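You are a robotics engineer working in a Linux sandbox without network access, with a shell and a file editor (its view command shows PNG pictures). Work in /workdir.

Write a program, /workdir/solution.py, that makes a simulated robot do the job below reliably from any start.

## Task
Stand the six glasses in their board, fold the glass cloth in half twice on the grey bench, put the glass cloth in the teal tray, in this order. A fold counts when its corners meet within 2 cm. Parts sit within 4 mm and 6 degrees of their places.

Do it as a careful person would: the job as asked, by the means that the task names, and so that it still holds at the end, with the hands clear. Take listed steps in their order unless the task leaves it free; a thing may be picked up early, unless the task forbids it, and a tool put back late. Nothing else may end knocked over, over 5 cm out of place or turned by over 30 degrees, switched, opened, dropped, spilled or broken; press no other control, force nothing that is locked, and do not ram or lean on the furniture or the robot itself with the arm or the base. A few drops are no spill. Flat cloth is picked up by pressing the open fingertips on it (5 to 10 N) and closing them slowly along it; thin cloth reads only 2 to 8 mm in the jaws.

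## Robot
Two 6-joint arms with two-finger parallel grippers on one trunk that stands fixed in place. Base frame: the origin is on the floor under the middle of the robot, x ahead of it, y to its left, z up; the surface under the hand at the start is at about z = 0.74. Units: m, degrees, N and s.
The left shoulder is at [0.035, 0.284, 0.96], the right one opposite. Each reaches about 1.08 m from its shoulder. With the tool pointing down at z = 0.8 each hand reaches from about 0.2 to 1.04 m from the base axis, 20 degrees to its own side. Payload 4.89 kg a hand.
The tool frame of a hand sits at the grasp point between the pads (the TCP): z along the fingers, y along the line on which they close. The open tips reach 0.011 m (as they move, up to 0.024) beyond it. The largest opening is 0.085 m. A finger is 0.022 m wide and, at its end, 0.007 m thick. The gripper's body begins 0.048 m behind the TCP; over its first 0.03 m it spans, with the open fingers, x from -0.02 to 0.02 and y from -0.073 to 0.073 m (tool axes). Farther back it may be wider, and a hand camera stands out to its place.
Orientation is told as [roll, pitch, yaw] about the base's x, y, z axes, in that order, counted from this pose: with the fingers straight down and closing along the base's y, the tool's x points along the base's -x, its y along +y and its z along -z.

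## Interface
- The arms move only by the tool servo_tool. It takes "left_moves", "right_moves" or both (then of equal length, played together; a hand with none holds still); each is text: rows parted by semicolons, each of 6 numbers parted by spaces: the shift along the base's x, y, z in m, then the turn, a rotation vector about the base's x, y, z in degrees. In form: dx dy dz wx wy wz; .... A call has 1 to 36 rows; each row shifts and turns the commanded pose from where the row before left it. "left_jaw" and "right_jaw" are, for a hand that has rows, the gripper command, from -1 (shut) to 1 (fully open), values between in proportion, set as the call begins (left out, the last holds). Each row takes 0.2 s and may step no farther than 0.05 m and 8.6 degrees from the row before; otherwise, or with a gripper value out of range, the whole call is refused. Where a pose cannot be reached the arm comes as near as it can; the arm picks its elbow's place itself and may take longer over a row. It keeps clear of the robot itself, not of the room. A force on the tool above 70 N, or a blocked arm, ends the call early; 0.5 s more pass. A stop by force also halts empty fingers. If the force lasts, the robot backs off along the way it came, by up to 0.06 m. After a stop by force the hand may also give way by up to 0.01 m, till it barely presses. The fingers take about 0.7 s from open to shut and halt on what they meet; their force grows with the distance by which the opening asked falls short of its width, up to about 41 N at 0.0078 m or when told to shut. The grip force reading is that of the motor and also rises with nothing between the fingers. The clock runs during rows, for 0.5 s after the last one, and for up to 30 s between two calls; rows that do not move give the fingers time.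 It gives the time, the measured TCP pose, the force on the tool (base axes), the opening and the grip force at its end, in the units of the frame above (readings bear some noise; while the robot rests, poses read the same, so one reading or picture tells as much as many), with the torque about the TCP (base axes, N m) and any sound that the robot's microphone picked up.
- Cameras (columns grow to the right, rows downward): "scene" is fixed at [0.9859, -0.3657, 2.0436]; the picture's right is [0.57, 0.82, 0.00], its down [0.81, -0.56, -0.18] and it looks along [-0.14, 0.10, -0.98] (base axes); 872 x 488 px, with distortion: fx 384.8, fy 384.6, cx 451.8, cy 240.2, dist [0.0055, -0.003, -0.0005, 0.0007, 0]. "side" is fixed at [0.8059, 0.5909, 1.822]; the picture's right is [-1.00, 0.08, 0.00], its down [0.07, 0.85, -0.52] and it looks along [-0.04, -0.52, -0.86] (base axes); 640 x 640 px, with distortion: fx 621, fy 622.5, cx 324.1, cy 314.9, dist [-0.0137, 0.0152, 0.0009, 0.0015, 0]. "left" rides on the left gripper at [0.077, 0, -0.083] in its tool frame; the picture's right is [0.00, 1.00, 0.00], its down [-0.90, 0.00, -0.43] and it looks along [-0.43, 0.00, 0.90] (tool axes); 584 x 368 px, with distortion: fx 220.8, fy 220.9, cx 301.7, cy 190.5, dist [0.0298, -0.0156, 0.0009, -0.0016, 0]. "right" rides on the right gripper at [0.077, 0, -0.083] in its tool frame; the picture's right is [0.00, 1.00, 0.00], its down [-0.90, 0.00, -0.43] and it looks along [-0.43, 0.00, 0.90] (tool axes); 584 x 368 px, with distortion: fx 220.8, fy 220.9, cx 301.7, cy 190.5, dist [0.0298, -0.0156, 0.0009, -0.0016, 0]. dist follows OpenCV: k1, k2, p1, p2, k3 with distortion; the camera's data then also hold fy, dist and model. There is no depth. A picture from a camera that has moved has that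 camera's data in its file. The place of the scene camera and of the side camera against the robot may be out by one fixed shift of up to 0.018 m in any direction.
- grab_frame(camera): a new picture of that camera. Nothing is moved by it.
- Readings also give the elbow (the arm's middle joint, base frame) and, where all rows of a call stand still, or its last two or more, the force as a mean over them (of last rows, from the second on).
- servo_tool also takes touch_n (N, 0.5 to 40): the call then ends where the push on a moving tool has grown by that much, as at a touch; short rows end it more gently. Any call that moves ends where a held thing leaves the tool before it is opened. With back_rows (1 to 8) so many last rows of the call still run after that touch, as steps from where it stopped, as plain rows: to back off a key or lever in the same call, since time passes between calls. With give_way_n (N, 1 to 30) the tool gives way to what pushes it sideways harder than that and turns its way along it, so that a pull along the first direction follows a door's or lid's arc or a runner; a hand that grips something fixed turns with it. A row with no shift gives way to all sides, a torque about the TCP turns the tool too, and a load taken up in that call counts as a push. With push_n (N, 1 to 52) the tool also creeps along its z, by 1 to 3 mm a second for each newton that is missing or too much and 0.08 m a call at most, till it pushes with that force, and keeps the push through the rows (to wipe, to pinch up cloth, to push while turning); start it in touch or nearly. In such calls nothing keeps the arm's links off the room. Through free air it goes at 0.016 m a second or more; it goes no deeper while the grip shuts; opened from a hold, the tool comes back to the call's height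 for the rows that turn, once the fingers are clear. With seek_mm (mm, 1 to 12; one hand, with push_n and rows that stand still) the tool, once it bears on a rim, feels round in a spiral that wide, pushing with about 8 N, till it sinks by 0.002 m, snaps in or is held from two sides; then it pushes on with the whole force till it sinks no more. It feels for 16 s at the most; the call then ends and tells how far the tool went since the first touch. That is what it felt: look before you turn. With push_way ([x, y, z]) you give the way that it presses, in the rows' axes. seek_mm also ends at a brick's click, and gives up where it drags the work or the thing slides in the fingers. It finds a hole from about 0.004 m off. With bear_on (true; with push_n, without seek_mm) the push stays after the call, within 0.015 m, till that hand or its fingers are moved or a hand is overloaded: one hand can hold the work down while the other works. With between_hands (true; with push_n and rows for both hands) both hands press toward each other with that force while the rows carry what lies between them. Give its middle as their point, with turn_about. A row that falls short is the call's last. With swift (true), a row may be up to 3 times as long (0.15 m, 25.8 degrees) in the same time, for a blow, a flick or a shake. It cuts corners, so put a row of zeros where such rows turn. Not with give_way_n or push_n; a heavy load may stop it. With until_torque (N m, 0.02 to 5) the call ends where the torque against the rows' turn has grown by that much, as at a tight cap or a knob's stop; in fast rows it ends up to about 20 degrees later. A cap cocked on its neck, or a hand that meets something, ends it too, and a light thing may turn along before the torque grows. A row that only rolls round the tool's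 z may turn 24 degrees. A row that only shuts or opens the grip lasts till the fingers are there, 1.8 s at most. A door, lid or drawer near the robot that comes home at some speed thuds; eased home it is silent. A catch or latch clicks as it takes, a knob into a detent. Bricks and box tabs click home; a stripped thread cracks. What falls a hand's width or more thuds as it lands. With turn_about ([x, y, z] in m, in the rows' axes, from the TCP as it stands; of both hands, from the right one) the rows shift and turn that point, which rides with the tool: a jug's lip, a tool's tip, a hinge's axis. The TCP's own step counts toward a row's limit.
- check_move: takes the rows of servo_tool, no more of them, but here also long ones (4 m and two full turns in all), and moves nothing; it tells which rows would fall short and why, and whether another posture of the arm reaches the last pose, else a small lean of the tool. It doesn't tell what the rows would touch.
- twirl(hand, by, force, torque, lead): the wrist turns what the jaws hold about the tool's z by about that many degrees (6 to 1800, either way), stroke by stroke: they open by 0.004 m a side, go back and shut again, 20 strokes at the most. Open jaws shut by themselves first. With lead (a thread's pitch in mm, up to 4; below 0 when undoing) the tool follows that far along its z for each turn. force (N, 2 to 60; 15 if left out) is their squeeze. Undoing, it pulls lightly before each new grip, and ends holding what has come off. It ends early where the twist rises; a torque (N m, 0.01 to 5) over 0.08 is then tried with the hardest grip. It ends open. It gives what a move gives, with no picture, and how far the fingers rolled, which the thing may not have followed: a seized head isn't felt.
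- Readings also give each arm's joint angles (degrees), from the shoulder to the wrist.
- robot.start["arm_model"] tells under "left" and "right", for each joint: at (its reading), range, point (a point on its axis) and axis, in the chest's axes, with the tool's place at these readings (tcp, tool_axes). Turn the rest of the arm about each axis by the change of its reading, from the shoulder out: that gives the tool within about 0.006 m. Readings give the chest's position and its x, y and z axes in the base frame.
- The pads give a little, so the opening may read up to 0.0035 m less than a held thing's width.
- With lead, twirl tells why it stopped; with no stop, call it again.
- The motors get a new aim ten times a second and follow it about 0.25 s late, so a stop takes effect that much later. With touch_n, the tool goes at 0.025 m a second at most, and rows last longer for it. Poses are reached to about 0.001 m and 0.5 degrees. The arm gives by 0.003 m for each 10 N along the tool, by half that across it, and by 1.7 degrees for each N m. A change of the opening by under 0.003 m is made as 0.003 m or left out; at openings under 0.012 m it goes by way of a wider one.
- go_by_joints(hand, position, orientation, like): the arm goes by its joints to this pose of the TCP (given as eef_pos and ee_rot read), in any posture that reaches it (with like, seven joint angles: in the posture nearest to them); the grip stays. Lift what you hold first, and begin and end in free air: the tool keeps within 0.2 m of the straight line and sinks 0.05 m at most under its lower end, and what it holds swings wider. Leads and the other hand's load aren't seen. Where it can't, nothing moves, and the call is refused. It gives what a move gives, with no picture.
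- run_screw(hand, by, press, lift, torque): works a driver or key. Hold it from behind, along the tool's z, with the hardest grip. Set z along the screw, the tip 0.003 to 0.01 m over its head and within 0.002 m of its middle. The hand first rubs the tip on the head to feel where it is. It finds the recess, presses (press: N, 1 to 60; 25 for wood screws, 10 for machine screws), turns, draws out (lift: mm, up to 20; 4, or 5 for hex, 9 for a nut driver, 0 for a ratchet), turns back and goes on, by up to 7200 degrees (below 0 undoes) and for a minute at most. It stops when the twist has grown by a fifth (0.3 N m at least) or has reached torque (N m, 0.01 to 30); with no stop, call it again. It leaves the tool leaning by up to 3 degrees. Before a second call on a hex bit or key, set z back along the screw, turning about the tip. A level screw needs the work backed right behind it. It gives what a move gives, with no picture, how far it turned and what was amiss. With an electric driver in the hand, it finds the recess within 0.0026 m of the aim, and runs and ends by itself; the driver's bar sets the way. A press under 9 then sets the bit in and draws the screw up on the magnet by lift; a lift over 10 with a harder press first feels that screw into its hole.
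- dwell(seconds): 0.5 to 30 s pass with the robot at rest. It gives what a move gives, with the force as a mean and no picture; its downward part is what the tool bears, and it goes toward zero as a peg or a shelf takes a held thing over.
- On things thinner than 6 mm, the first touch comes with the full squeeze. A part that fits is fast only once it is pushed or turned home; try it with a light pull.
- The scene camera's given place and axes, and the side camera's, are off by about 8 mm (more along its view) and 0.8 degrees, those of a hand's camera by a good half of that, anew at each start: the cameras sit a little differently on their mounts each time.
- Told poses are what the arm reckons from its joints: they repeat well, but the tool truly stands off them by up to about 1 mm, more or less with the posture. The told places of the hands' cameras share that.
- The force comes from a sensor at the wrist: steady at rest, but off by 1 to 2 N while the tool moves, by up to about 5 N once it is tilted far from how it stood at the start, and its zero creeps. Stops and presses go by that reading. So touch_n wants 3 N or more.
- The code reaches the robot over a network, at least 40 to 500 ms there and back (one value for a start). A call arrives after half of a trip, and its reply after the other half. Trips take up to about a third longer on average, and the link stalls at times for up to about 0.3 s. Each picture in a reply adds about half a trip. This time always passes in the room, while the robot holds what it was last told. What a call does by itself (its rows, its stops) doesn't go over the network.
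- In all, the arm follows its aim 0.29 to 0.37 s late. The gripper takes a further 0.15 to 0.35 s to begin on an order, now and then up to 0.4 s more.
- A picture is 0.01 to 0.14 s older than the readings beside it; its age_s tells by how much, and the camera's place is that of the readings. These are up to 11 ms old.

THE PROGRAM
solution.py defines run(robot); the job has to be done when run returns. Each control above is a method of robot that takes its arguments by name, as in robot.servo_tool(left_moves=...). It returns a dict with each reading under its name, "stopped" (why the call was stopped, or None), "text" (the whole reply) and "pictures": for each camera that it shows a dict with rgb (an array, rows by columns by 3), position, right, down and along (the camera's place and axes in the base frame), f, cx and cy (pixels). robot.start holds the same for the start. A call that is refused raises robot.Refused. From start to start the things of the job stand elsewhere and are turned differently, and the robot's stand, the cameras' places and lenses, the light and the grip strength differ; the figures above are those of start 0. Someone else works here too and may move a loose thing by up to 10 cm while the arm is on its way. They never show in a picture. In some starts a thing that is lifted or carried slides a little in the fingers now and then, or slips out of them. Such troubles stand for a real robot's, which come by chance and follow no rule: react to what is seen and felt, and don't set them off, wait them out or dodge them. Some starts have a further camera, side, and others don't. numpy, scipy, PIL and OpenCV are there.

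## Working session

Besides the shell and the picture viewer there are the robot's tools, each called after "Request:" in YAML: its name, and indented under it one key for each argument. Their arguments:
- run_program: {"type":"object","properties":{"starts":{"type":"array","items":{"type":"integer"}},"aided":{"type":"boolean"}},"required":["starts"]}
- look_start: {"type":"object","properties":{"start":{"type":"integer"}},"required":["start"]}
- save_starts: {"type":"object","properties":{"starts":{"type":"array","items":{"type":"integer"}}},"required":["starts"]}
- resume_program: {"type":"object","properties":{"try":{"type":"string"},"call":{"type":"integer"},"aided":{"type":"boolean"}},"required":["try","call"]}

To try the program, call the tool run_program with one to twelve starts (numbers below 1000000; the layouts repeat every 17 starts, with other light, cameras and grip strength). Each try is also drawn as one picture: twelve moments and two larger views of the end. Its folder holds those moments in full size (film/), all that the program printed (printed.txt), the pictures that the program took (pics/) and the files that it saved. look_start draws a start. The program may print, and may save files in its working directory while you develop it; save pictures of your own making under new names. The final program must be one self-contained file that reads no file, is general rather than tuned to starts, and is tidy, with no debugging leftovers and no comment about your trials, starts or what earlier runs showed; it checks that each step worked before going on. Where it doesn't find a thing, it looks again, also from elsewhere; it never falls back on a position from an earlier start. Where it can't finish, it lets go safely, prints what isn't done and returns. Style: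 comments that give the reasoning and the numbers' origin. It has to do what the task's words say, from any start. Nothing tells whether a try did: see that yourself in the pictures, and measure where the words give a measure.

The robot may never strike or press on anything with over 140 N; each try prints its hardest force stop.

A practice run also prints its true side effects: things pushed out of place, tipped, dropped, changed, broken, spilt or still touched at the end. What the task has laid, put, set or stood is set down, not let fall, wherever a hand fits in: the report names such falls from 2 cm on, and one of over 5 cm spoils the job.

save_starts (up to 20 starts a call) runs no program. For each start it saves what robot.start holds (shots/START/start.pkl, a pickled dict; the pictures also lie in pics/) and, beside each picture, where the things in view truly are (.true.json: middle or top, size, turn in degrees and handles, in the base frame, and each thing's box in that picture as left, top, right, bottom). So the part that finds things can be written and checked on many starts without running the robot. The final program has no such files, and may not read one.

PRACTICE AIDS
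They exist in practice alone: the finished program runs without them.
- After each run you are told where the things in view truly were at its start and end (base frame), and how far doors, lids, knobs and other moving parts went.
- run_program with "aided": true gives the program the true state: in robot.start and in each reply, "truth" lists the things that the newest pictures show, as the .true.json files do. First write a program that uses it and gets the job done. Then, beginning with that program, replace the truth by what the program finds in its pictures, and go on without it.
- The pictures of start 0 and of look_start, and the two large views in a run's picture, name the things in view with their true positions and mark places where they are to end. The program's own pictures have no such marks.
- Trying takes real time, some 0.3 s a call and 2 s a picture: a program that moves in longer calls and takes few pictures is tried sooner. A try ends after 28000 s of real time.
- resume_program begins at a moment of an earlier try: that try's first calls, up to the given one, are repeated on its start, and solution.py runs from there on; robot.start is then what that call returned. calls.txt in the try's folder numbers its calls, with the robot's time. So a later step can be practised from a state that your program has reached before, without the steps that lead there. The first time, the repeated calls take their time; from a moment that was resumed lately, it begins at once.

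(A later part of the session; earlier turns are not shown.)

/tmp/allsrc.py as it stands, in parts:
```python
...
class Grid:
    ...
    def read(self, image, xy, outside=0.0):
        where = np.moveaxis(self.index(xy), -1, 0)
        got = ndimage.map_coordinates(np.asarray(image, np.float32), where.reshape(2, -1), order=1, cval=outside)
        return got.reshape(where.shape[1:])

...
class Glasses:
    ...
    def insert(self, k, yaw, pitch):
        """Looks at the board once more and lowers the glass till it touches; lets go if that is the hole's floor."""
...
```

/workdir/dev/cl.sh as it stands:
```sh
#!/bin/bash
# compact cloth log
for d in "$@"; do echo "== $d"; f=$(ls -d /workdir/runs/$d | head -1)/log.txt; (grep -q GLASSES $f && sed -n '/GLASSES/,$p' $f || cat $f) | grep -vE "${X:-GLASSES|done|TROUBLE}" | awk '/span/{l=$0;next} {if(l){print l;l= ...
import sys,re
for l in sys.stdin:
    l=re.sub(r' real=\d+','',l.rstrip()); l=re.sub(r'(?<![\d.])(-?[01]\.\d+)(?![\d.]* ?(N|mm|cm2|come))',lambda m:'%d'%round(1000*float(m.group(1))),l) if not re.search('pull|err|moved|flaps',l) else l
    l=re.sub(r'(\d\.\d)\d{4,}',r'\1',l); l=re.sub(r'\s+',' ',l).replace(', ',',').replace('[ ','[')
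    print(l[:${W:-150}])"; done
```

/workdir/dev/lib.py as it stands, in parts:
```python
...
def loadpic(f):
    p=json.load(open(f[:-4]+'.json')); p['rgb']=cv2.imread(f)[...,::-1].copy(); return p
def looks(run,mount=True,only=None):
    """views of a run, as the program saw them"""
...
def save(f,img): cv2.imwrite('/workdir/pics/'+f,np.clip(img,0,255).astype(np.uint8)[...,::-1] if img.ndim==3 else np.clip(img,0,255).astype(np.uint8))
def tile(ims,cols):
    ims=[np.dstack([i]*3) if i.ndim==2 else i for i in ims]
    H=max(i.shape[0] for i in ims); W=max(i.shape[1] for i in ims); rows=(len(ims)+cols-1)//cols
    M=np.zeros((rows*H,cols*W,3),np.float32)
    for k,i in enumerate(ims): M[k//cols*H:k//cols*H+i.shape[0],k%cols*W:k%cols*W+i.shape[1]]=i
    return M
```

```bash
cd /workdir; export X='GLASSES|done|TROUBLE|moved\?|lines|flaps|flat\?|STOP|tray|close|pin \[|Not done|Stopped|hole|spot|stock|rectangle|taut|drawn|lane|\] tail'; W=125 bash dev/cl.sh 051_start67 051_start68 051_start69 051_start70
```

```text
== 051_start67
[121 t=198] found [[662,-109,753],[755,-137,742],[720,-196,793],[596,-318,741]] open 250 top 806
 corner [664 -135] -65
 pinch w35 right 3.1 mm 8.3 N
 tail [635 -300] 98 length 317
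[141 t=251] found [[966,-386,746],[971,-332,745],[635,-303,741],[764,-224,741]] open 350 top 808
 corner [659 -301] 2
 pinch w35 right 2.4 mm 6.2 N
 tail [578 -187] 94 length 406
 pinch w35 left 1.9 mm 7.8 N
 span 0.509 pull 1.7
[181 t=329] found [[808,262,745],[582,84,741],[816,-268,743],[590,-84,741]] open 600 top 755
 pinch w35 left 2.9 mm 9.3 N right 2.4 mm 6.7 N
 span 0.370 pull 4.5
[203 t=373] found [[812,200,759],[552,197,741],[539,-237,741],[817,-216,757]] open 920 top 764
[203 t=373] line err across/along [-5.8 4.1] [-9.1 9.8] open 0.92 top 0.764
 left aim 2.5 right aim -6.5 pinch w35 left 1.9 mm 9.0 N true [-129 113] moved [16 -1] right 2.4 mm 9.5 N true [-115 125] mov
[215 t=388] hung gaps [3 6 6]@[688 194] [20 10 11]@[699 -230 ] open 150 top 922
[224 t=406] found gaps [4 6 0]@[598 189] [-2 8 0]@[593 -243] open 500 top 758
 oversize [-16. -13. -11. -7. -7. -5. -2. 1. 2.] [6. 6. 7. 7. 4. 4. 1. -0. -8. -2. -0. 2. 1. 3. 3.]
[224 t=406] centre err along -1.0 across -17.6 open 0.5 top 0.758
 left aim -5.0 right aim -6.5 pinch w45 left 3.6 mm 6.0 N true [-197 -191 195 199] moved [16 16 -24 -28] right 3.6 mm 6.7 N t
 left aim 5.0 right aim -2.0 pinch w51 left 5.3 mm 8.2 N true [-193 -186 189 191] moved [20 21 -11 -5] right 2.4 mm 7.2 N tru
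 right aim -4.5 pinch w48 right 2.9 mm 7.3 N true [-179 -181 193 201] moved [-1 -1 -2 0]
 right aim -2.0 pinch w45 right 3.1 mm 7.2 N true [-179 -181 200 192] moved [0 0 0 1]
 right aim -5.5 pinch w42 right 2.9 mm 7.9 N true [-156 -168] moved [20 10]
!mishap the pinch missed
[280 t=497] found gaps [-5 -9 1]@[591 170 ] [17 -10 0]@[598 -219] open 450 top 763
 oversize [-58. -56. -55. -53. -50. -52. -49. -49. -49.] [-151. 9. 10. 7. 8. 7. 6. -2. -3. 4. 1. 1. 4. 3. -151.]
 corner [716 143] 41
 pinch w35 right 1.9 mm 8.2 N
 tail [636 -303] 108 length 315
[299 t=541] found [[1000,-434,743],[920,-283,746],[635,-308,748],[682,-199,741]] open 340 top 794
 corner [658 -303] 11
 pinch w35 right 2.4 mm 8.3 N
 tail [564 -232] 95 length 402
 pinch w35 left 1.9 mm 8.0 N
 span 0.506 pull 2.0
[340 t=622] found [[809,262,744],[593,92,741],[822,-266,742],[589,-96,741]] open 590 top 757
 pinch w35 left 2.4 mm 8.0 N right 5.5 mm 6.2 N
 span 0.369 pull 2.4
[361 t=664] found [[830,208,749],[540,203,741],[540,-227,741],[817,-220,756]] open 940 top 756
[361 t=664] line err across/along [-2.3 -3.9] [-6.5 -0.3] open 0.94 top 0.756
 left aim 0.5 right aim -4.5 pinch w35 left 2.4 mm 8.3 N true [-130 129] moved [16 -15] right 2.4 mm 8.1 N true [-118 128] mo
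[374 t=684] hung gaps [30 3 6]@[715 207] [22 9 10]@[712 -222] open 120 top 921
[383 t=701] found gaps [-5 -8 1]@[599 193] [3 -5 2]@[590 -245] open 510 top 751
 oversize [-5. -2. -2. -2. -0. 1. 2. 4. 7.] [6. 6. 7. 6. 5. 6. 4. 4. 1. -0. -0. -0. 1. 1. 1.]
[383 t=701] centre err along -0.9 across -8.1 open 0.51 top 0.751
 left aim 0.0 right aim -5.5 pinch w45 left 3.6 mm 8.3 N true [-204 -195 190 195] moved [16 17 -33 -23] right 4.8 mm 8.0 N tr
 left aim 1.0 right aim -2.0 pinch w51 left 7.2 mm 8.8 N true [-192 -183 182 193] moved [25 25 -11 -6] right 10.1 mm 7.7 N tr
 right aim -21.5 pinch w48 right 5.5 mm 7.6 N true [-135 -149 198 186] moved [22 18 -19 -22]
[414 t=746] hung gaps [-9 5 15]@[621 -42] [28 -6 6]@[595 -41] open 80 top 999
[424 t=774] found gaps [-12 16 0]@[586 -233] [-30 64 0]@[644 -256] open 290 top 771
 oversize [2. 6. 6. 7. 12. 13. 9. -4. -85.] [9. 15. 22. 30. 36. 44. 51. 57. 64. 68. 47. 26. 8. 4. 2.]
 corner [680 -295] 72
 pinch w35 right 1.9 mm 6.7 N
 tail [594 -205] 94 length 384
 pinch w35 left 1.9 mm 7.4 N
 span 0.514 pull 2.0
[468 t=854] found [[812,224,746],[589,62,741],[809,-305,742],[627,-78,754]] open 520 top 762
== 051_start68
[121 t=243] found [[655,-58,755],[741,-105,742],[697,-145,794],[507,-246,744]] open 260 top 800
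 corner [532 -238 ] 17
 pinch w35 right 1.3 mm 5.7 N
 pinch w41 right 1.3 mm 7.3 N
 pinch w47 right 1.9 mm 7.4 N
 tail [540 -223] 102 length 365
 pinch w35 left 1.9 mm 7.6 N
!mishap the cloth slipped from the fingers
[168 t=352] found [[693,0,743],[572,-32,741],[742,-44,741],[603,-237,741]] open 240 top 811
 corner [715 -46] 4
 pinch w35 right 2.9 mm 7.8 N
 tail [546 -157] 82 length 378
 pinch w35 left 2.9 mm 8.5 N
 span 0.497 pull 1.6
[209 t=442] found [[733,268,760],[586,125,741],[765,-258,741],[533,-82,741]] open 530 top 763
 pinch w35 left 6.1 mm 8.1 N right 2.9 mm 8.8 N
 span 0.372 pull 3.8
[230 t=493] found [[756,296,752],[529,314,741],[498,-117,743],[776,-123,756]] open 890 top 761
[230 t=493] line err across/along [-2.8 -3.1] [-5. 4.2] open 0.89 top 0.761
 left aim 0.0 right aim -4.0 pinch w35 left 2.4 mm 8.8 N true [-132 74] moved [13 -9] right 1.9 mm 8.5 N true [-116 128] move
[243 t=513] hung gaps [16 -1 9]@[691 299] [31 8 6]@[655 -122] open 120 top 919
[252 t=534] found gaps [0 -4 6]@[541 187] [3 -6 6]@[542 -247] open 510 top 749
 oversize [-6. -5. -2. -4. -2. -1. 1. 1. 2.] [4. 4. 4. 4. 4. 3. 1. 1. 1. 1. 1. -0. -0. 1. 3.]
[252 t=534] centre err along 0.7 across -8.4 open 0.51 top 0.749
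 left aim 0.5 right aim -5.5 pinch w45 left 2.9 mm 7.6 N true [-196 -192 194 200] moved [20 20 -24 -24] right 2.9 mm 7.9 N tr
 left aim 1.5 right aim 1.0 pinch w51 left 5.1 mm 6.8 N true [-188 -184 195 201] moved [10 10 -1 -1] right 5.1 mm 8.1 N true 
 left aim 0.5 right aim 5.0 pinch w57 left 3.2 mm 9.7 N true [-179 -175 180 183] moved [7 7 -19 -22] right 4.5 mm 7.7 N true 
 left aim -5.0 pinch w54 left 5.1 mm 8.8 N true [-177 -172 186 189] moved [3 3 -3 -2]
[294 t=611] hung x[17 28 -26 -17] y[-3 8 -11 5] z[0 9 -5 -5] 3D 59 2D 57 at [567 -13 791] open 80 top 1002
[304 t=642] found x[-8 -7 7 7] y[25 24 -26 -21] z[-5 1 -3 7] 3D 53 2D 53 at [556 -96 747] open 270 top 765
 oversize [-12. 2. 2. -2. -2. -1. 2. 1. -9.] [5. 2. -3. -4. 3. 9. 16. 21. 26. 29. 32. 36. 41. 44. 40.]
 corner [579 -102] 51
 pinch w35 right 1.9 mm 9.0 N
 tail [531 -183] 103 length 384
 pinch w35 left 1.9 mm 7.2 N
!mishap stopped in row 19 (left hand): the held thing left the tool;
[341 t=726] found [[704,-42,750],[618,59,741],[683,-39,744],[656,-220,744]] open 280 top 790
 corner [708 67] 31
 pinch w35 right 0.0 mm 9.2 N
 pinch w41 right 4.0 mm 7.4 N
 tail [660 -133] 104 length 288
[366 t=795] found [[873,-312,741],[942,-298,741],[658,-136,746],[648,-304,750]] open 350 top 806
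== 051_start69
[129 t=210] found [[627,-133,755],[708,-169,742],[681,-213,808],[557,-341,741]] open 240 top 808
 corner [630 -158] -73
 pinch w35 right 4.5 mm 9.3 N
 tail [606 -196] 104 length 282
[149 t=260] found gaps [-40 -4 13]@[878 -315] [29 -84 1]@[633 -284] open 250 top 815
 corner [630 -200] 0
 pinch w35 right 2.4 mm 8.0 N
 tail [487 -225] 95 length 379
 pinch w35 left 1.9 mm 7.6 N
 span 0.504 pull 1.7
[191 t=338] found [[709,254,763],[489,83,741],[723,-275,744],[489,-101,741]] open 590 top 763
 pinch w35 left 2.9 mm 8.8 N right 1.6 mm 6.5 N
 pinch w41 right 2.4 mm 9.0 N
 span 0.375 pull 4.8
[219 t=391] found [[789,207,744],[508,219,741],[492,-218,741],[724,-205,745]] open 870 top 761
[219 t=391] line err across/along [-3.6 5.2] [-6.8 7.4] open 0.87 top 0.761
 left aim -1.5 right aim -5.5 pinch w35 left 1.9 mm 7.0 N true [-126 129] moved [16 -10] right 2.4 mm 6.2 N true [-69 128] mo
[231 t=408] hung gaps [-29 -5 1]@[666 215] [27 11 1]@[657 -210 ] open 140 top 920
[240 t=426] found gaps [1 3 0]@[502 193] [-3 8 0]@[491 -237] open 500 top 756
 oversize [-8. -7. -7. -5. -4. -4. -2. -1. 1.] [3. 4. 4. 4. 3. 3. 3. 1. -0. -0. -3. -5. -6. -9. -6.]
[240 t=426] centre err along -1.4 across -9.8 open 0.5 top 0.756
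 left aim -1.5 right aim -3.5 pinch w45 left 2.4 mm 9.3 N true [-197 -192 200 193] moved [19 21 -22 -21] right 3.2 mm 8.1 N t
 left aim 2.0 right aim -1.5 pinch w51 left 6.1 mm 8.2 N true [-203 -197 190 184] moved [11 12 -18 -18] right 5.6 mm 8.2 N tr
 right aim 0.0 pinch w48 right 7.7 mm 8.3 N true [-191 -185 200 194] moved [0 0 -7 -8]
[269 t=470] hung x[27 7 -23 -10] y[11 -3 -18 10] z[-22 0 9 13] 3D 66 2D 58 at [495 -20 777] open 60 top 991
[279 t=499] found x[-22 -10 17 14] y[19 10 -17 -13] z[0 -3 0 1] 3D 53 2D 53 at [496 -276 744] open 280 top 761
 oversize [11. 11. 11. 11. 10. 8. 8. 7. 7.] [7. 30. 26. 23. 22. 19. 19. 15. 15. 13. 10. 10. 7. 7. 4.]
 corner [498 -139] -42
 pinch w35 right 2.9 mm 7.8 N
 tail [554 -192] 111 length 329
[301 t=552] found [[906,-262,741],[825,-215,743],[541,-264,744],[534,-335,742]] open 380 top 793
 corner [570 -200 ] -58
 pinch w35 right 3.2 mm 7.8 N
 tail [553 -207] 98 length 324
[321 t=605] found gaps [-16 26 0]@[555 -205] [21 -26 13]@[889 -261] open 320 top 801
 corner [569 -226 ] -54
 pinch w35 right 2.4 mm 9.7 N
 tail [517 -228] 97 length 349
 pinch w35 left 1.9 mm 8.4 N
!mishap the cloth slipped from the fingers
[356 t=681] found [[612,-236,741],[614,20,741],[537,-5,741],[645,-53,741]] open 180 top 802
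 corner [665 -19] 25
 pinch w35 right 5.6 mm 8.5 N
 tail [712 -258] 74 length 159
[375 t=724] found [[711,-255,748],[873,-321,794],[885,-331,741],[824,-300,763]] open 150 top 811
== 051_start70
[121 t=213] found [[606,121,758],[689,69,742],[659,37,802],[529,-84,741]] open 240 top 802
 corner [609 90] -79
 pinch w35 right 6.4 mm 9.0 N
 tail [595 -75] 102 length 262
[141 t=265] found gaps [7 -17 9]@[871 -163] [57 66 21]@[651 -11] open 260 top 805
 corner [622 -74] 5
 pinch w35 right 3.6 mm 8.2 N
 tail [512 -100] 87 length 338
[161 t=317] found [[583,-15,744],[513,-97,741],[884,-103,745],[795,-136,744]] open 420 top 780
 corner [544 -92 ] 20
 pinch w35 right 2.4 mm 7.1 N
 tail [482 -70] 105 length 372
 pinch w35 left 1.6 mm 8.5 N
 pinch w41 left 0.8 mm 8.4 N
 pinch w47 left 2.4 mm 8.3 N
 span 0.475 pull 1.7
[213 t=430] found [[490,74,741],[709,-85,748],[495,283,741],[688,427,744]] open 560 top 765
 pinch w35 left 6.4 mm 8.2 N right 3.2 mm 7.9 N
 span 0.387 pull 2.2
[236 t=480] found [[692,28,747],[442,33,742],[454,469,741],[686,455,749]] open 900 top 755
[236 t=480] line err across/along [-1.9 0.5] [-4.2 -1.8] open 0.9 top 0.755
 left aim 1.0 right aim -4.0 pinch w35 left 2.0 mm 6.9 N true [-131 72] moved [16 -14] right 2.4 mm 7.9 N true [-81 128] move
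[248 t=497] hung gaps [34 -16 7]@[611 28] [21 -3 7]@[618 458] open 130 top 921
[257 t=515] found gaps [7 -2 10]@[496 -52] [0 -1 1]@[493 383] open 500 top 752
 oversize [-4. -4. -4. -4. -3. -2. -2. -2. 2.] [1. -0. -0. -0. -0. -0. -0. 1. 1. -0. 1. 1. 1. -0. 1.]
[257 t=515] centre err along -2.0 across -9.5 open 0.5 top 0.752
 [258] ['left hand out of reach,approached as far as the arm can: row 25 (row 25: the arm would meet the other arm; short by 
!mishap an arm was stopped on its way: an arm fell short
[267 t=535] found gaps [7 -2 10]@[496 -52] [0 -1 1]@[493 383] open 500 top 752
 oversize [-4. -4. -4. -2. -4. -2. -2. -2. 1.] [3. -0. -0. -0. -0. -0. -0. 1. 1. -0. 1. 1. 1. -0. 1.]
[267 t=535] centre err along -1.8 across -9.6 open 0.5 top 0.752
 [268] ['left hand out of reach,approached as far as the arm can: row 25 (row 25: the arm would meet the other arm; short by 
!mishap an arm was stopped on its way: an arm fell short
[277 t=555] found gaps [7 -2 10]@[496 -52] [0 -1 1]@[493 383] open 500 top 752
 oversize [-4. -4. -4. -2. -2. -3. -1. -2. 2.] [1. -0. 1. 0. -0. -0. -0. 1. 1. -0. 1. 1. 1. -0. 1.]
[277 t=555] centre err along -2.0 across -9.6 open 0.5 top 0.752
 [278] ['left hand out of reach,approached as far as the arm can: row 25 (row 25: the arm would meet the other arm; short by 
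!mishap an arm was stopped on its way: an arm fell short
[287 t=575] found gaps [7 -2 10]@[496 -52] [0 -1 1]@[493 383] open 500 top 752
 oversize [-4. -4. -4. -4. -2. -2. -2. -2. 0.] [1. -0. -0. -0. -0. -0. -0. 1. 1. 1. 1. 1. 1. -0. 1.]
 corner [512 363] -48
 pinch w35 right 2.4 mm 9.3 N
 tail [496 -12] 100 length 375
 pinch w35 left 2.4 mm 9.1 N
 span 0.509 pull 1.7
[330 t=667] found [[709,473,746],[480,294,741],[728,-54,742],[492,111,741]] open 590 top 754
 pinch w35 left 3.6 mm 6.6 N right 2.4 mm 8.9 N
 span 0.373 pull 3.9
[352 t=711] found [[758,300,751],[531,292,741],[483,-139,741],[755,-125,764]] open 880 top 764
 pinch w35 left 2.0 mm 7.2 N right 3.6 mm 7.6 N
 span 0.415 pull 1.7
[374 t=759] found [[451,454,745],[685,448,751],[695,19,755],[455,20,741]] open 890 top 756
```

```bash
cd /workdir; export X='GLASSES|done|TROUBLE|moved\?|lines|flaps|flat\?|STOP|tray|close|pin \[|Not done|Stopped|hole|spot|stock|rectangle|taut|drawn|lane|\] tail'; W=125 bash dev/cl.sh 051_start71 051_start72 051_start73 051_start74
```

```text
== 051_start71
[129 t=222] found [[799,18,756],[896,-15,742],[862,-78,783],[759,-196,742]] open 270 top 805
 corner [918 -100] 18
 pinch w35 right 3.6 mm 8.9 N
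 tail [608 -96] 96 length 353
 pinch w35 left 2.5 mm 7.1 N
 span 0.488 pull 1.8
[171 t=304] found [[807,280,764],[603,108,741],[820,-150,748],[606,-3,743]] open 530 top 770
 pinch w35 left 2.8 mm 8.0 N right 3.6 mm 8.0 N
 span 0.334 pull 2.1
!mishap the hands do not hold the corners that they should
[196 t=350] found gaps [21 34 17]@[711 195] [-47 -57 45]@[680 -169] open 280 top 787
 corner [689 -161] 50
 pinch w35 right 3.6 mm 8.4 N
 tail [617 -94] 102 length 345
[215 t=402] found [[758,-80,745],[616,-95,742],[853,-159,750],[943,-153,789]] open 330 top 799
 corner [638 -108] -30
 pinch w35 right 2.5 mm 8.7 N
!mishap stopped in row 21 (right hand): the held thing left the tool
[232 t=432] found gaps [31 -21 0]@[620 -105] [151 50 7]@[875 -95] open 220 top 805
 corner [613 -89] -16
 pinch w35 right 3.6 mm 8.4 N
 tail [622 -76] 142 length 346
 pinch w35 left 1.7 mm 7.6 N
 pinch w41 left 2.0 mm 7.3 N
 span 0.465 pull 1.5
[279 t=530] found [[607,-56,741],[776,-198,741],[580,155,743],[781,298,743]] open 550 top 774
 pinch w35 left 2.0 mm 8.7 N right 5.9 mm 8.0 N
 span 0.413 pull 1.6
[305 t=582] found [[584,-191,741],[847,-177,758],[843,253,755],[571,243,741]] open 960 top 758
[305 t=582] line err across/along [-6.3 -1.7] [-5.6 1.7] open 0.96 top 0.758
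 left aim 6.5 right aim -5.5 pinch w35 left 2.5 mm 8.1 N true [-128 114] moved [19 -11] right 2.5 mm 8.2 N true [-102 130] mo
[318 t=600] hung [[723,-187,775],[778,-173,804],[738,251,784],[721,243,781]] open 140 top 919
[327 t=618] found gaps [-5 2 0]@[593 -218] [3 -4 2]@[595 214] open 500 top 757
 oversize [-5. -4. -2. -4. -3. -4. -1. -1. 1.] [-6. 3. 3. 3. 3. 1. 1. 1. -0. -0. -0. -0. -2. -2. -0.]
[327 t=618] centre err along 0.2 across -9.5 open 0.5 top 0.757
 left aim -2.0 right aim 3.0 pinch w45 left 2.5 mm 7.7 N true [-195 -191 199 201] moved [19 19 -23 -23] right 4.5 mm 6.7 N tr
 left aim 1.0 right aim 2.0 pinch w51 left 10.4 mm 6.9 N true [-195 -190 196 198] moved [18 18 -18 -18] right 11.2 mm 8.7 N t
[350 t=652] hung gaps [18 -1 17]@[593 8] [-37 53 5]@[697 -23] open 100 top 990
[360 t=681] found gaps [-10 -22 6]@[592 27] [-22 85 9]@[550 186] open 310 top 770
 oversize [-1. 2. 18. 16. 10. 7. 20. 24. -13.] [66. 61. 55. 46. 41. 36. 31. 26. 22. 18. 14. 10. 9. 9. 7.]
 corner [608 42] 45
 pinch w35 right 2.5 mm 7.0 N
 tail [740 -105] 102 length 226
[381 t=734] found gaps [-40 24 6]@[985 -164] [123 7 10]@[951 -116] open 230 top 788
== 051_start72
[121 t=215] found [[756,-16,757],[821,-86,742],[796,-139,777],[582,-183,742]] open 270 top 800
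 corner [608 -179] 6
 pinch w35 right 1.6 mm 6.5 N
 pinch w41 right 2.0 mm 8.7 N
 tail [605 -231] 103 length 346
 pinch w35 left 1.3 mm 7.6 N
 pinch w41 left 2.0 mm 7.5 N
 span 0.480 pull 1.5
[176 t=332] found [[523,311,741],[760,485,742],[538,139,742],[742,-14,743]] open 580 top 766
[185 t=343] found [[523,311,741],[760,485,742],[538,139,742],[742,-14,743]] open 580 top 766
 corner [563 145] 9
 pinch w35 right 2.3 mm 7.2 N
 tail [649 -139] 111 length 329
[205 t=399] found [[683,-252,742],[644,-298,741],[1005,-275,759],[895,-196,741]] open 400 top 787
 corner [669 -150] -42
 pinch w35 right 6.5 mm 8.1 N
 tail [670 -139] 97 length 310
[225 t=456] found [[983,-231,751],[991,-306,745],[668,-137,763],[673,-173,745]] open 350 top 789
 corner [684 -153] -59
 pinch w35 right 2.9 mm 8.0 N
 tail [604 -139] 99 length 370
 pinch w35 left 2.0 mm 8.6 N
 span 0.504 pull 1.8
[268 t=549] found [[763,478,746],[543,284,741],[731,-49,752],[552,109,741]] open 540 top 760
 pinch w35 left 2.3 mm 7.6 N right 4.0 mm 8.4 N
 span 0.354 pull 2.7
[289 t=596] found [[583,157,741],[826,117,759],[857,-269,744],[604,-277,741]] open 900 top 760
 pinch w35 left 1.6 mm 7.2 N right 2.3 mm 9.5 N
 pinch w41 left 2.9 mm 6.5 N
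 span 0.401 pull 2.6
[316 t=656] found [[821,156,745],[613,167,741],[585,-265,747],[822,-269,743]] open 850 top 755
[316 t=656] line err across/along [-1.6 -1.7] [-6.7 2.1] open 0.85 top 0.755
 left aim -3.0 right aim -3.0 pinch w35 left 2.0 mm 8.1 N true [-103 44] moved [39 -21] right 2.0 mm 8.1 N true [-76 127] mov
 left aim -1.5 pinch w35 left 2.3 mm 8.0 N true [-102 40] moved [34 -20]
 left aim 0.0 pinch w35 left 2.0 mm 7.3 N true [-99 40] moved [36 -21]
[345 t=701] hung gaps [-26 -12 8]@[782 162] [28 8 8]@[753 -262] open 120 top 919
[354 t=721] found gaps [10 -4 6]@[603 151] [0 -3 9]@[596 -280 ] open 500 top 757
 oversize [-8. -7. -5. -7. -7. -5. -6. -7. -4.] [5. 3. 1. 1. 1. 1. -0. 1. -0. -0. -2. -2. -3. -2. -2.]
[354 t=721] centre err along 1.2 across -13.4 open 0.5 top 0.757
 left aim 2.0 right aim -1.0 pinch w45 left 3.6 mm 8.5 N true [-198 -194 197 199] moved [19 19 -17 -18] right 3.6 mm 8.3 N tr
 left aim -1.0 right aim -5.0 pinch w51 left 3.6 mm 7.2 N true [-184 -180 194 192] moved [19 21 -15 -19] right 6.8 mm 8.5 N t
 left aim 4.0 right aim 0.5 pinch w57 left 3.6 mm 7.7 N true [-184 -179 186 185] moved [23 24 -25 -25] right 4.0 mm 8.6 N tru
 left aim -3.0 pinch w54 left 4.0 mm 8.0 N true [-176 -171 186 186] moved [2 2 -6 -5]
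[393 t=789] hung x[-5 5 -4 6] y[3 10 -20 6] z[-3 1 2 -1] 3D 31 2D 31 at [624 -63 788] open 60 top 1011
[403 t=818] found x[-7 -5 5 6] y[6 11 -10 -7] z[-1 3 -5 3] 3D 25 2D 23 at [604 -28 746] open 260 top 757
 oversize [-1. -1. 1. -0. 2. 3. 4. 2. 4.] [2. 1. 2. 5. 5. 4. 2. 2. 4. 5. 5. 8. 10. 13. 14.]
 retaken [(4.0,np.float64(1400)),(4.0,np.float64(1600))]
[414 t=834] retaken x[-7 -4 6 6] y[7 11 -10 -7] z[-2 3 -5 3] 3D 25 2D 23 at [599 -28 746] open 250 top 760
[416 t=838] hung x[-2 -5 7 0] y[-1 6 -5 -1] z[-2 5 -1 -2] 3D 17 2D 16 at [681 -39 769] open 50 top 986
[425 t=863] found x[-1 -1 4 -1] y[-2 4 -4 1] z[1 4 -4 -1] 3D 12 2D 9 at [584 -59 745] open 260 top 757
 oversize [2. 2. 1. 1. 1. -1. 1. 1. 2.] [4. 4. 4. 6. 7. 7. 7. 7. 7. 7. 7. 6. 6. 5. 3.]
 retaken [(3.6,np.float64(-400))]
[438 t=883] retaken x[-2 -1 4 -2] y[-2 3 -4 1] z[1 4 -4 0] 3D 12 2D 9 at [581 -60 745] open 250 top 764
[441 t=896] laid x[-1 0 3 -2] y[-2 3 -3 1] z[2 4 -6 0] 3D 12 2D 7 at [711 -523 751] open 250 top 767
[446 t=906] found x[-1 0 3 -2] y[-2 3 -3 0] z[2 4 -6 0] 3D 12 2D 7 at [711 -524 751] open 260 top 763
 oversize [4. 4. 5. 1. 1. 1. 3. 2. 4.] [3. 2. 1. 3. 3. 2. 3. 3. 5. 3. 3. 5. 4. 3. 2.]
== 051_start73
[168 t=268] found [[790,32,752],[822,-57,742],[776,-72,796],[632,-120,741]] open 240 top 798
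 corner [800 -102] -17
 pinch w35 right 7.2 mm 10.5 N
 tail [724 -272] 98 length 177
[187 t=308] found [[726,-278,741],[942,-242,742],[880,-245,805],[811,-302,743]] open 210 top 805
 corner [752 -270] 17
 pinch w35 right 2.3 mm 8.7 N
 tail [598 -73] 105 length 382
 pinch w35 left 3.0 mm 7.9 N
 span 0.507 pull 2.0
[230 t=390] found [[812,-304,755],[687,-69,743],[750,221,748],[548,18,742]] open 460 top 763
[239 t=398] found [[812,-304,755],[687,-69,743],[750,221,748],[548,18,742]] open 460 top 763
 corner [574 19] -1
 pinch w35 right 0.0 mm 6.8 N
 pinch w41 right 5.7 mm 7.9 N
 tail [508 -266] 91 length 392
 pinch w35 left 9.1 mm 9.3 N
 span 0.496 pull 1.6
[285 t=489] found [[571,60,741],[719,215,741],[538,-163,748],[794,-291,745]] open 580 top 765
 pinch w35 left 0.0 mm 9.0 N right 1.1 mm 7.5 N
 pinch w41 left 7.2 mm 7.8 N right 5.3 mm 8.9 N
!mishap stopped in row 7 (left hand): the held thing left the tool;
[314 t=547] found [[723,-34,741],[591,-19,741],[625,-247,742],[680,-97,741]] open 310 top 791
 corner [582 10] -1
 pinch w35 right 1.9 mm 8.8 N
 tail [664 -134] 98 length 292
[334 t=596] found [[792,-207,746],[916,-266,743],[774,-254,742],[668,-132,745]] open 340 top 809
 corner [688 -147] -34
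 pinch w35 right 0.0 mm 7.9 N
 pinch w41 right 1.5 mm 7.7 N
 pinch w47 right 2.7 mm 7.5 N
 tail [520 -242] 107 length 383
 pinch w35 left 2.3 mm 8.1 N
!mishap stopped in row 17 (left hand): the held thing left the tool;
[381 t=692] found [[636,-72,744],[614,12,749],[704,-89,745],[651,-253,752]] open 250 top 803
 corner [616 50] -36
 pinch w35 right 7.6 mm 7.0 N
 tail [691 -109] 86 length 288
[401 t=742] found [[808,-275,741],[931,-310,745],[745,-271,743],[693,-107,741]] open 280 top 804
 corner [717 -126] -34
 pinch w35 right 1.5 mm 8.4 N
 pinch w41 right 2.3 mm 7.9 N
!mishap the cloth slipped from the fingers
[425 t=790] found [[791,-265,741],[921,-259,743],[713,-266,750],[636,-125,741]] open 300 top 789
== 051_start74
[121 t=218] found [[635,-50,754],[726,-95,742],[684,-134,787],[541,-268,749]] open 260 top 805
 corner [740 -146] 15
 pinch w35 right 3.5 mm 7.5 N
 tail [547 -139] 96 length 323
[140 t=265] found [[547,-139,742],[683,-238,741],[796,-246,756],[724,-287,741]] open 340 top 787
 corner [574 -150] -22
 pinch w35 right 2.7 mm 9.2 N
 tail [487 -113] 104 length 389
 pinch w35 left 2.0 mm 8.2 N
 span 0.512 pull 2.2
[182 t=355] found [[721,-171,750],[509,11,741],[706,355,750],[486,170,741]] open 590 top 758
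 pinch w35 left 2.7 mm 8.4 N right 4.0 mm 8.2 N
 span 0.374 pull 4.3
[205 t=406] found [[464,-82,741],[705,-34,760],[745,362,754],[465,355,741]] open 920 top 760
[205 t=406] line err across/along [-4.5 -0.3] [-5.9 9.1] open 0.92 top 0.76
 left aim 4.5 right aim -8.0 pinch w35 left 2.5 mm 7.2 N true [-132 122] moved [16 -10] right 3.2 mm 8.2 N true [-118 129] mo
[217 t=426] hung gaps [21 21 4]@[619 -81] [3 19 28]@[584 348] open 170 top 919
[226 t=446] found gaps [1 -8 0]@[496 -214] [1 -10 6]@[494 220 ] open 510 top 751
 oversize [-8. -5. -4. -4. -2. -1. 1. 4. 6.] [4. 3. 3. 3. 3. 1. -0. -2. -3. -2. -0. 1. 1. 1. 1.]
[226 t=446] centre err along -0.3 across -11.1 open 0.51 top 0.751
 left aim -3.0 right aim -2.5 pinch w45 left 4.7 mm 8.3 N true [-195 -186 204 196] moved [22 21 -23 -23] right 3.5 mm 8.9 N t
 right aim 5.5 pinch w42 right 9.5 mm 9.5 N true [190 181] moved [-10 -10]
[246 t=479] hung x[6 10 -11 -6] y[-7 -1 1 6] z[-4 -6 2 8] 3D 22 2D 21 at [484 20 778] open 50 top 991
[256 t=509] found x[2 -1 -1 0] y[-3 5 -4 2] z[-2 -2 -1 4] 3D 9 2D 9 at [504 -80 747] open 250 top 763
 oversize [-5. -4. -3. -2. -2. -2. -2. -0. 1.] [5. 5. 5. 3. 5. 4. 3. 5. 6. 5. 4. 3. 2. -0. -0.]
 retaken [(3.2,np.float64(600))]
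[269 t=530] retaken x[2 -1 -1 0] y[-3 5 -4 2] z[-2 -2 -1 4] 3D 9 2D 9 at [503 -80 747] open 240 top 766
[272 t=542] laid x[1 1 -3 1] y[0 5 -4 0] z[-2 -1 0 5] 3D 10 2D 10 at [526 -458 750 ] open 250 top 778
[277 t=552] partly x[1 0 -3 1] y[0 5 -4 0] z[-2 -1 0 5] 3D 10 2D 9 at [526 -458 750 ] open 260 top 769
[280 t=555] found x[1 0 -3 1] y[0 5 -4 0] z[-2 -1 0 5] 3D 10 2D 9 at [526 -458 750 ] open 260 top 769
 oversize [1. 0. 2. -1. -2. -1. -4. -4. -4.] [-4. -0. 2. 2. 3. 3. 4. 3. 4. 3. 4. 3. 4. 4. 5.]
```

```bash
cd /workdir; for d in runs/050_* runs/051_*; do awk -v d=${d##*start} '/centre err/{p=1;print "== " d} p&&/pinch w|lines|hung|found|mishap/{print} p&&/found/{p=0}' $d/log.txt; done | sed -E 's/ real=[0-9]+//; s/ +/ /g; s/\[ /[/g; s/ at \[.*//; s/ open .*//; s/ mm [0-9.]+ N//g; s/true \[[^]]*\] //g; s/left/L/g; s/right/R/g; s/\[[0-9]+ t=[0-9]+\] //' | cut -c1-130
```

```text
== 51
 L aim 1.5 R aim 2.0 pinch w45 L 4.1 moved [17 21 -21 -22] R 2.4 moved [21 22 -17 -21]
 L lines -32.0 29.0
 R lines -37.5 31.5
 R aim -5.0 pinch w42 R 4.1 moved [1 6]
 R lines -34.5 31.5
hung x[0 8 1 -8] y[17 0 -4 -11] z[0 -6 -7 14] 3D 32 2D 29
found x[-5 -3 -3 12] y[-3 -1 6 -2] z[7 -1 -3 -3] 3D 20 2D 17
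== 54
 L aim -2.5 R aim 5.5 pinch w45 L 3.2 moved [10 17 -15 -19] R 3.6 moved [15 19 -10 -17]
 L lines -30.5 31.0
 R lines -36.0 35.0
hung x[4 -10 -20 24] y[-14 -12 25 1] z[-6 8 8 -11] 3D 54 2D 50
found x[6 7 2 -16] y[1 -4 -26 30] z[0 -2 3 -3] 3D 58 2D 58
== 55
 L aim 3.0 R aim -1.0 pinch w45 L 4.0 moved [16 20 -21 -21] R 2.5 moved [21 21 -16 -20]
 L lines -32.0 27.0
 R lines -37.5 33.0
hung gaps [-9 5 3]@[0.602 -0.064] [108 45 0]@[0.743 -0.038]
found gaps [-3 -15 1]@[0.58 -0.044] [19 -127 3]@[0.543 0.124]
== 58
 L aim -5.0 R aim 1.5 pinch w45 L 4.4 moved [21 20 -25 -27] R 2.4 moved [25 27 -21 -20]
 L lines -35.0 29.5
 R lines -30.0 36.5
 L aim -2.5 R aim 2.0 pinch w42 L 3.2 moved [8 8] R 2.4 moved [6 -8]
 L lines -34.5 29.0
 R lines -33.5 36.5
 L aim -2.0 pinch w39 L 2.4 moved [1 1]
 L lines -33.5 30.0
hung gaps [14 0 2]@[0.49 0.009] [-14 31 1]@[0.587 -0.001]
found gaps [3 -3 0]@[0.487 -0.001] [-3 -23 3]@[0.454 0.086]
== 59
 L aim 3.5 R aim -0.5 pinch w45 L 4.0 moved [17 17 -20 -22] R 5.6 moved [20 22 -17 -17]
 L lines -29.5 34.0
 R lines -35.0 36.0
hung x[10 8 -24 8] y[-1 -1 6 -4] z[-12 -2 23 -8] 3D 49 2D 35
found x[-4 1 8 -5] y[-2 -1 -6 8] z[-1 2 -1 0] 3D 19 2D 19
== 60
 L aim -5.5 R aim 0.0 pinch w45 L 7.2 moved [18 19 -20 -31] R 2.9 moved [20 31 -18 -19]
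 L lines -36.5 33.0
 R lines -22.5 35.0
 L aim -2.0 R aim 1.5 pinch w42 L 6.4 moved [16 16] R 4.1 moved [1 1]
 L lines -35.0 33.0
 R lines -30.5 37.0
 L aim -3.0 R aim 1.5 pinch w39 L 4.1 moved [13 13] R 4.3 moved [1 1]
 L lines -35.0 33.0
 R lines -32.0 37.0
 R aim 3.5 pinch w36 R 4.3 moved [1 0]
hung x[-11 10 -3 4] y[-20 3 8 10] z[7 -5 -1 -2] 3D 35 2D 34
found x[9 -3 -2 -4] y[-6 6 -3 1] z[-4 -3 2 4] 3D 17 2D 17
== 62
 L aim 2.5 R aim -1.0 pinch w45 L 4.5 moved [19 19 -15 -15] R 4.8 moved [15 15 -19 -19]
 L lines -31.5 34.0
 R lines -40.0 34.0
 R aim -4.0 pinch w42 R 6.0 moved [7 10]
 R lines -26.5 35.5
 R aim 6.0 pinch w39 R 7.2 moved [1 1]
 R lines -34.0 33.0
 R aim 0.0 pinch w36 R 4.8 moved [0 0]
hung x[4 -1 -6 3] y[0 11 -4 -6] z[-2 3 2 -4] 3D 19 2D 17
found x[-2 -2 7 -4] y[3 1 -8 4] z[-1 8 -5 -4] 3D 18 2D 16
== 63
 L aim 1.0 R aim -1.0 pinch w45 L 3.1 moved [18 19 -21 -21] R 3.9 moved [21 21 -18 -19]
 R lines -37.5 32.5 1.0
 L aim 2.5 pinch w42 L 2.9 moved [2 -3]
 L aim 1.0 pinch w39 L 3.6 moved [1 0]
 L aim 2.0 pinch w36 L 3.6 moved [0 0]
 L aim 3.5 pinch w35 L 5.7 moved [0 0]
hung x[3 1 -4 1] y[5 11 -14 -3] z[-3 1 4 -2] 3D 26 2D 25
found x[-3 -4 11 -3] y[-1 -2 -4 8] z[-2 3 -2 -1] 3D 18 2D 18
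== 64
 L aim 0.5 R aim -1.0 pinch w45 L 4.1 moved [17 19 -20 -20] R 3.2 moved [20 20 -17 -19]
 L lines -30.0 38.5 2.5
 R aim -5.5 pinch w42 R 4.3 moved [0 -5]
 R lines -38.5 32.5 -0.0
hung x[-9 10 -1 -1] y[5 -6 5 -5] z[2 0 -3 0] 3D 22 2D 22
found x[-3 -2 -2 6] y[-1 7 0 -5] z[6 -2 -3 -2] 3D 14 2D 14
== 66
!mishap an arm was stopped on its way: an arm fell short
found gaps [0 -1 1]@[0.643 0.357] [1 0 1]@[0.644 -0.076]
== 66
 L aim 4.5 R aim -0.5 pinch w45 L 6.8 moved [9 15 -19 -20] R 2.9 moved [19 20 -9 -15]
 L lines -31.0 35.5 -1.5
 R aim 0.5 pinch w42 R 3.3 moved [-10 -9]
 R aim 23.5 pinch w39 R 3.5 moved [-13 -7]
 R aim -5.5 pinch w36 R 3.5 moved [-14 -13]
 R aim -6.5 pinch w35 R 3.5 moved [-19 -21]
!mishap the pinch missed
!mishap an arm was stopped on its way: an arm fell short
found gaps [0 -3 2]@[0.627 0.323] [44 -50 13]@[0.631 -0.06 ]
== 67
 L aim -5.0 R aim -6.5 pinch w45 L 3.6 moved [16 16 -24 -28] R 3.6 moved [24 28 -16 -16]
 L aim 5.0 R aim -2.0 pinch w51 L 5.3 moved [20 21 -11 -5] R 2.4 moved [11 5 -20 -21]
 L lines -17.0 25.5 2.5
 R aim -4.5 pinch w48 R 2.9 moved [-1 -1 -2 0]
 R aim -2.0 pinch w45 R 3.1 moved [0 0 0 1]
 R aim -5.5 pinch w42 R 2.9 moved [20 10]
!mishap the pinch missed
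found gaps [-5 -9 1]@[0.591 0.17 ] [17 -10 0]@[0.598 -0.219]
== 67
 L aim 0.0 R aim -5.5 pinch w45 L 3.6 moved [16 17 -33 -23] R 4.8 moved [33 23 -16 -17]
 R lines -27.0 13.0 -8.0
 L aim 1.0 R aim -2.0 pinch w51 L 7.2 moved [25 25 -11 -6] R 10.1 moved [11 6 -25 -25]
 L lines -17.0 29.5 6.5
 R lines -17.5 22.0 10.5
 R aim -21.5 pinch w48 R 5.5 moved [22 18 -19 -22]
hung gaps [-9 5 15]@[0.621 -0.042] [28 -6 6]@[0.595 -0.041]
found gaps [-12 16 0]@[0.586 -0.233] [-30 64 0]@[0.644 -0.256]
== 68
 L aim 0.5 R aim -5.5 pinch w45 L 2.9 moved [20 20 -24 -24] R 2.9 moved [24 24 -20 -20]
 L aim 1.5 R aim 1.0 pinch w51 L 5.1 moved [10 10 -1 -1] R 5.1 moved [1 1 -10 -10]
 L lines -16.5 34.0 11.5
 R lines -35.5 20.0 -9.5
 L aim 0.5 R aim 5.0 pinch w57 L 3.2 moved [7 7 -19 -22] R 4.5 moved [19 22 -7 -7]
 L aim -5.0 pinch w54 L 5.1 moved [3 3 -3 -2]
hung x[17 28 -26 -17] y[-3 8 -11 5] z[0 9 -5 -5] 3D 59 2D 57
found x[-8 -7 7 7] y[25 24 -26 -21] z[-5 1 -3 7] 3D 53 2D 53
== 69
 L aim -1.5 R aim -3.5 pinch w45 L 2.4 moved [19 21 -22 -21] R 3.2 moved [22 21 -19 -21]
 L aim 2.0 R aim -1.5 pinch w51 L 6.1 moved [11 12 -18 -18] R 5.6 moved [18 18 -11 -12]
 L lines -23.5 27.0 -2.5
 R lines -28.0 35.5 13.5
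 R aim 0.0 pinch w48 R 7.7 moved [0 0 -7 -8]
hung x[27 7 -23 -10] y[11 -3 -18 10] z[-22 0 9 13] 3D 66 2D 58
found x[-22 -10 17 14] y[19 10 -17 -13] z[0 -3 0 1] 3D 53 2D 53
== 70
!mishap an arm was stopped on its way: an arm fell short
found gaps [7 -2 10]@[0.496 -0.052] [0 -1 1]@[0.493 0.383]
== 70
!mishap an arm was stopped on its way: an arm fell short
found gaps [7 -2 10]@[0.496 -0.052] [0 -1 1]@[0.493 0.383]
== 70
!mishap an arm was stopped on its way: an arm fell short
found gaps [7 -2 10]@[0.496 -0.052] [0 -1 1]@[0.493 0.383]
== 71
 L aim -2.0 R aim 3.0 pinch w45 L 2.5 moved [19 19 -23 -23] R 4.5 moved [23 23 -19 -19]
 R lines -13.5 31.0 23.5
 L aim 1.0 R aim 2.0 pinch w51 L 10.4 moved [18 18 -18 -18] R 11.2 moved [18 18 -18 -18]
 L lines -22.0 33.0 5.0
 R lines -33.0 26.0 -1.0
hung gaps [18 -1 17]@[0.593 0.008] [-37 53 5]@[0.697 -0.023]
found gaps [-10 -22 6]@[0.592 0.027] [-22 85 9]@[0.55 0.186]
== 72
 L aim 2.0 R aim -1.0 pinch w45 L 3.6 moved [19 19 -17 -18] R 3.6 moved [17 18 -19 -19]
 L aim -1.0 R aim -5.0 pinch w51 L 3.6 moved [19 21 -15 -19] R 6.8 moved [15 19 -19 -21]
 R lines -26.5 30.0 9.5
 L aim 4.0 R aim 0.5 pinch w57 L 3.6 moved [23 24 -25 -25] R 4.0 moved [25 25 -23 -24]
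 L aim -3.0 pinch w54 L 4.0 moved [2 2 -6 -5]
hung x[-5 5 -4 6] y[3 10 -20 6] z[-3 1 2 -1] 3D 31 2D 31
found x[-7 -5 5 6] y[6 11 -10 -7] z[-1 3 -5 3] 3D 25 2D 23
== 74
 L aim -3.0 R aim -2.5 pinch w45 L 4.7 moved [22 21 -23 -23] R 3.5 moved [23 23 -22 -21]
 L lines -28.0 31.0 -3.0
 R aim 5.5 pinch w42 R 9.5 moved [-10 -10]
 R lines -37.5 26.0 -5.5
hung x[6 10 -11 -6] y[-7 -1 1 6] z[-4 -6 2 8] 3D 22 2D 21
found x[2 -1 -1 0] y[-3 5 -4 2] z[-2 -2 -1 4] 3D 9 2D 9
```

```bash
cd /workdir; head -5 runs/051_start68/calls.txt | cut -c1-250; ls runs/051_start68; for s in 65 66 68 69 71 73; do echo "$s: $(sed -n '1,/GLASSES/p' runs/051_start$s/log.txt | grep -cE 'left the tool') slips in glasses; seats $(sed -n '1,/GLASSES/p' runs/051_start$s/log.txt | grep -oE 'seat -?[0-9.]+' | cut -c6- | tr '\n' ' ')"; done
```

```text
1 2.2 s servo_tool
2 2.6 s grab_frame
3 3.2 s grab_frame
4 6.4 s servo_tool
5 6.8 s grab_frame
calls.txt
film
film.png
log.txt
looks.jsonl
pics
printed.txt
solution.py
65: 0 slips in glasses; seats -0.4 -0.2 0.1 0.0 -0.2 -0.4 
66: 0 slips in glasses; seats 0.1 0.0 -0.2 0.4 0.2 -0.4 
68: 0 slips in glasses; seats 0.3 1.0 -1.0 -0.1 -0.0 -0.0 
69: 0 slips in glasses; seats -0.7 0.2 0.3 -0.5 -0.3 -0.4 
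71: 0 slips in glasses; seats 0.0 -0.2 -0.2 -0.4 0.0 -1.6 
73: 1 slips in glasses; seats 0.0 0.1 -0.6 -0.9 -0.6 -0.2 
```

```bash
cd /workdir; sed -n 20,60p dev/lib.py; cat dev/v1.py; grep -nE "^\[.*(centre|hung)|pinch w4|pinch w5|lines" runs/050_start55/log.txt runs/050_start59/log.txt runs/051_start74/log.txt | cut -c1-110; ls runs/051_start74/pics | tail -40 | grep png | tr '\n' ' '
```

```text
        f=j['file']
        v=View(j['hand'],loadpic(f),np.array(j['tool']),j['opening'])
        if mount: v.set_mount(np.array(j['mount']))
        v.develop(np.array(j['grey'],np.float32)); v.j=j; v.file=f; v.n=j['n']; out.append(v)
    return out
def truth(s):
    T={}; G=[]
    for c in ('scene','side','left','right'):
        for t in json.load(open(f'/workdir/shots/{s%17}/pics/000_{c}.true.json'))['things']:
            if t['name']=='tasting glass':
                if t['centre'] not in G: G.append(t['centre'])
            else: T[t['name']]=t
    T['glasses']=np.array(G); return T
def save(f,img): cv2.imwrite('/workdir/pics/'+f,np.clip(img,0,255).astype(np.uint8)[...,::-1] if img.ndim==3 else np.clip(img,0,255).astype(np.uint8))
def tile(ims,cols):
    ims=[np.dstack([i]*3) if i.ndim==2 else i for i in ims]
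    H=max(i.shape[0] for i in ims); W=max(i.shape[1] for i in ims); rows=(len(ims)+cols-1)//cols
    M=np.zeros((rows*H,cols*W,3),np.float32)
    for k,i in enumerate(ims): M[k//cols*H:k//cols*H+i.shape[0],k%cols*W:k%cols*W+i.shape[1]]=i
    return M
import sys; sys.path.insert(0,'/workdir/dev')
from lib import *
ims=[]
for run,ns in (('050_start54',(261,283)),('050_start58',(305,)),('050_start55',(275,)),('050_start51',(297,319)),('050_start60',(275,)),('050_start62',(324,346)),('050_start59',(288,))):
    for v in looks(run,only=ns):
        im=loadpic(v.file)['rgb'][:330,60:540].astype(np.float32); im*=220/np.percentile(im,95); im=np.ascontiguousarray(im)
        cv2.putText(im,'%s %d'%(run[-2:],v.n),(5,20),0,0.7,(255,255,0),2); ims.append(im)
save('a.png',tile(ims,3))
runs/050_start55/log.txt:99:  left lines -32.0 33.5
runs/050_start55/log.txt:100:  right lines -36.5 35.0
runs/050_start55/log.txt:101:[242 t=399 real=1999] hung gaps [ 25 -11  13]@[0.732 0.145] [ 4 -8  1]@[ 0.742 -0
runs/050_start55/log.txt:106:[251 t=417 real=2135] centre err along 1.4 across -7.8 open 0.51 top 0.752 
runs/050_start55/log.txt:108:  left aim 3.0  right aim -1.0  pinch w45 left 4.0 mm 8.3 N true [-202 -199  196 
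runs/050_start55/log.txt:109:  left lines -32.0 27.0
runs/050_start55/log.txt:110:  right lines -37.5 33.0
runs/050_start55/log.txt:111:[263 t=438 real=2320] hung gaps [-9  5  3]@[ 0.602 -0.064] [108  45   0]@[ 0.743 
runs/050_start59/log.txt:67:  pinch w43 left 1.6 mm 9.1 N
runs/050_start59/log.txt:97:  left lines -34.0 33.5
runs/050_start59/log.txt:98:  right lines -33.5 36.0
runs/050_start59/log.txt:99:[255 t=542 real=2587] hung gaps [10  7  1]@[0.784 0.251] [18 12  3]@[ 0.798 -0.171
runs/050_start59/log.txt:104:[264 t=562 real=2752] centre err along 0.6 across -7.7 open 0.5 top 0.753 
runs/050_start59/log.txt:106:  left aim 3.5  right aim -0.5  pinch w45 left 4.0 mm 7.7 N true [-205 -199  191 
runs/050_start59/log.txt:107:  left lines -29.5 34.0
runs/050_start59/log.txt:108:  right lines -35.0 36.0
runs/050_start59/log.txt:109:[276 t=586 real=2965] hung x[ 10   8 -24   8] y[-1 -1  6 -4] z[-12  -2  23  -8] 3
runs/050_start59/log.txt:120:[299 t=636 real=3332] hung x[-4  1 10 -7] y[-3  0 -3  6] z[-1  2 -1  0] 3D 19 2D 
runs/051_start74/log.txt:91:  left lines -31.0 33.5 2.5
runs/051_start74/log.txt:92:  right lines -37.0 32.5 -4.5
runs/051_start74/log.txt:93:[217 t=426 real=679] hung gaps [21 21  4]@[ 0.619 -0.081] [ 3 19 28]@[0.584 0.348]
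runs/051_start74/log.txt:98:[226 t=446 real=728] centre err along -0.3 across -11.1 open 0.51 top 0.751 
runs/051_start74/log.txt:100:  left aim -3.0  right aim -2.5  pinch w45 left 4.7 mm 8.3 N true [-195 -186  204
runs/051_start74/log.txt:101:  left lines -28.0 31.0 -3.0
runs/051_start74/log.txt:102:  right aim 5.5  pinch w42 right 9.5 mm 9.5 N true [190 181] moved [-10 -10]
runs/051_start74/log.txt:103:  right lines -37.5 26.0 -5.5
runs/051_start74/log.txt:104:[246 t=479 real=822] hung x[  6  10 -11  -6] y[-7 -1  1  6] z[-4 -6  2  8] 3D 22 
265_right.png 271_scene.png 272_left.png 275_right.png 280_scene.png 281_right.png 283_scene.png 288_scene.png 293_right.png 295_right.png 297_right.png 301_right.png 307_right.png 310_scene.png 315_right.png 318_right.png 320_right.png 323_left.png 325_left.png 327_left.png 
```

```bash
cd /workdir; cat > /tmp/v.py <<'EOF'
import sys; sys.path.insert(0,'/workdir/dev')
from lib import *
ims=[]
for run,lo,hi in (('050_start55',253,263),('050_start59',266,276),('050_start58',0,0),('050_start54',0,0),('050_start51',0,0)):
    J=[json.loads(l) for l in open('/workdir/runs/%s/looks.jsonl'%run)]
    L=open('/workdir/runs/%s/log.txt'%run).read().split('\n'); i=[k for k,l in enumerate(L) if 'centre err' in l][0]; lo=int(L[i][1:].split()[0])
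    ns=[j['n'] for j in J if j['n']>lo and j['opening']<0.012][:2]
    for v in looks(run,only=ns):
        im=loadpic(v.file)['rgb'][130:300,190:410].astype(np.float32); im*=220/np.percentile(im,95); im=cv2.resize(im,None,fx=1.7,fy=1.7,interpolation=cv2.INTER_CUBIC)
        cv2.putText(im,'%s %s %.1f'%(run[-2:],v.hand,1000*v.opening),(5,20),0,0.7,(255,255,0),2); ims.append(im)
save('a.png',tile(ims,4))
EOF
python3 /tmp/v.py
```

```text
(no output)
```

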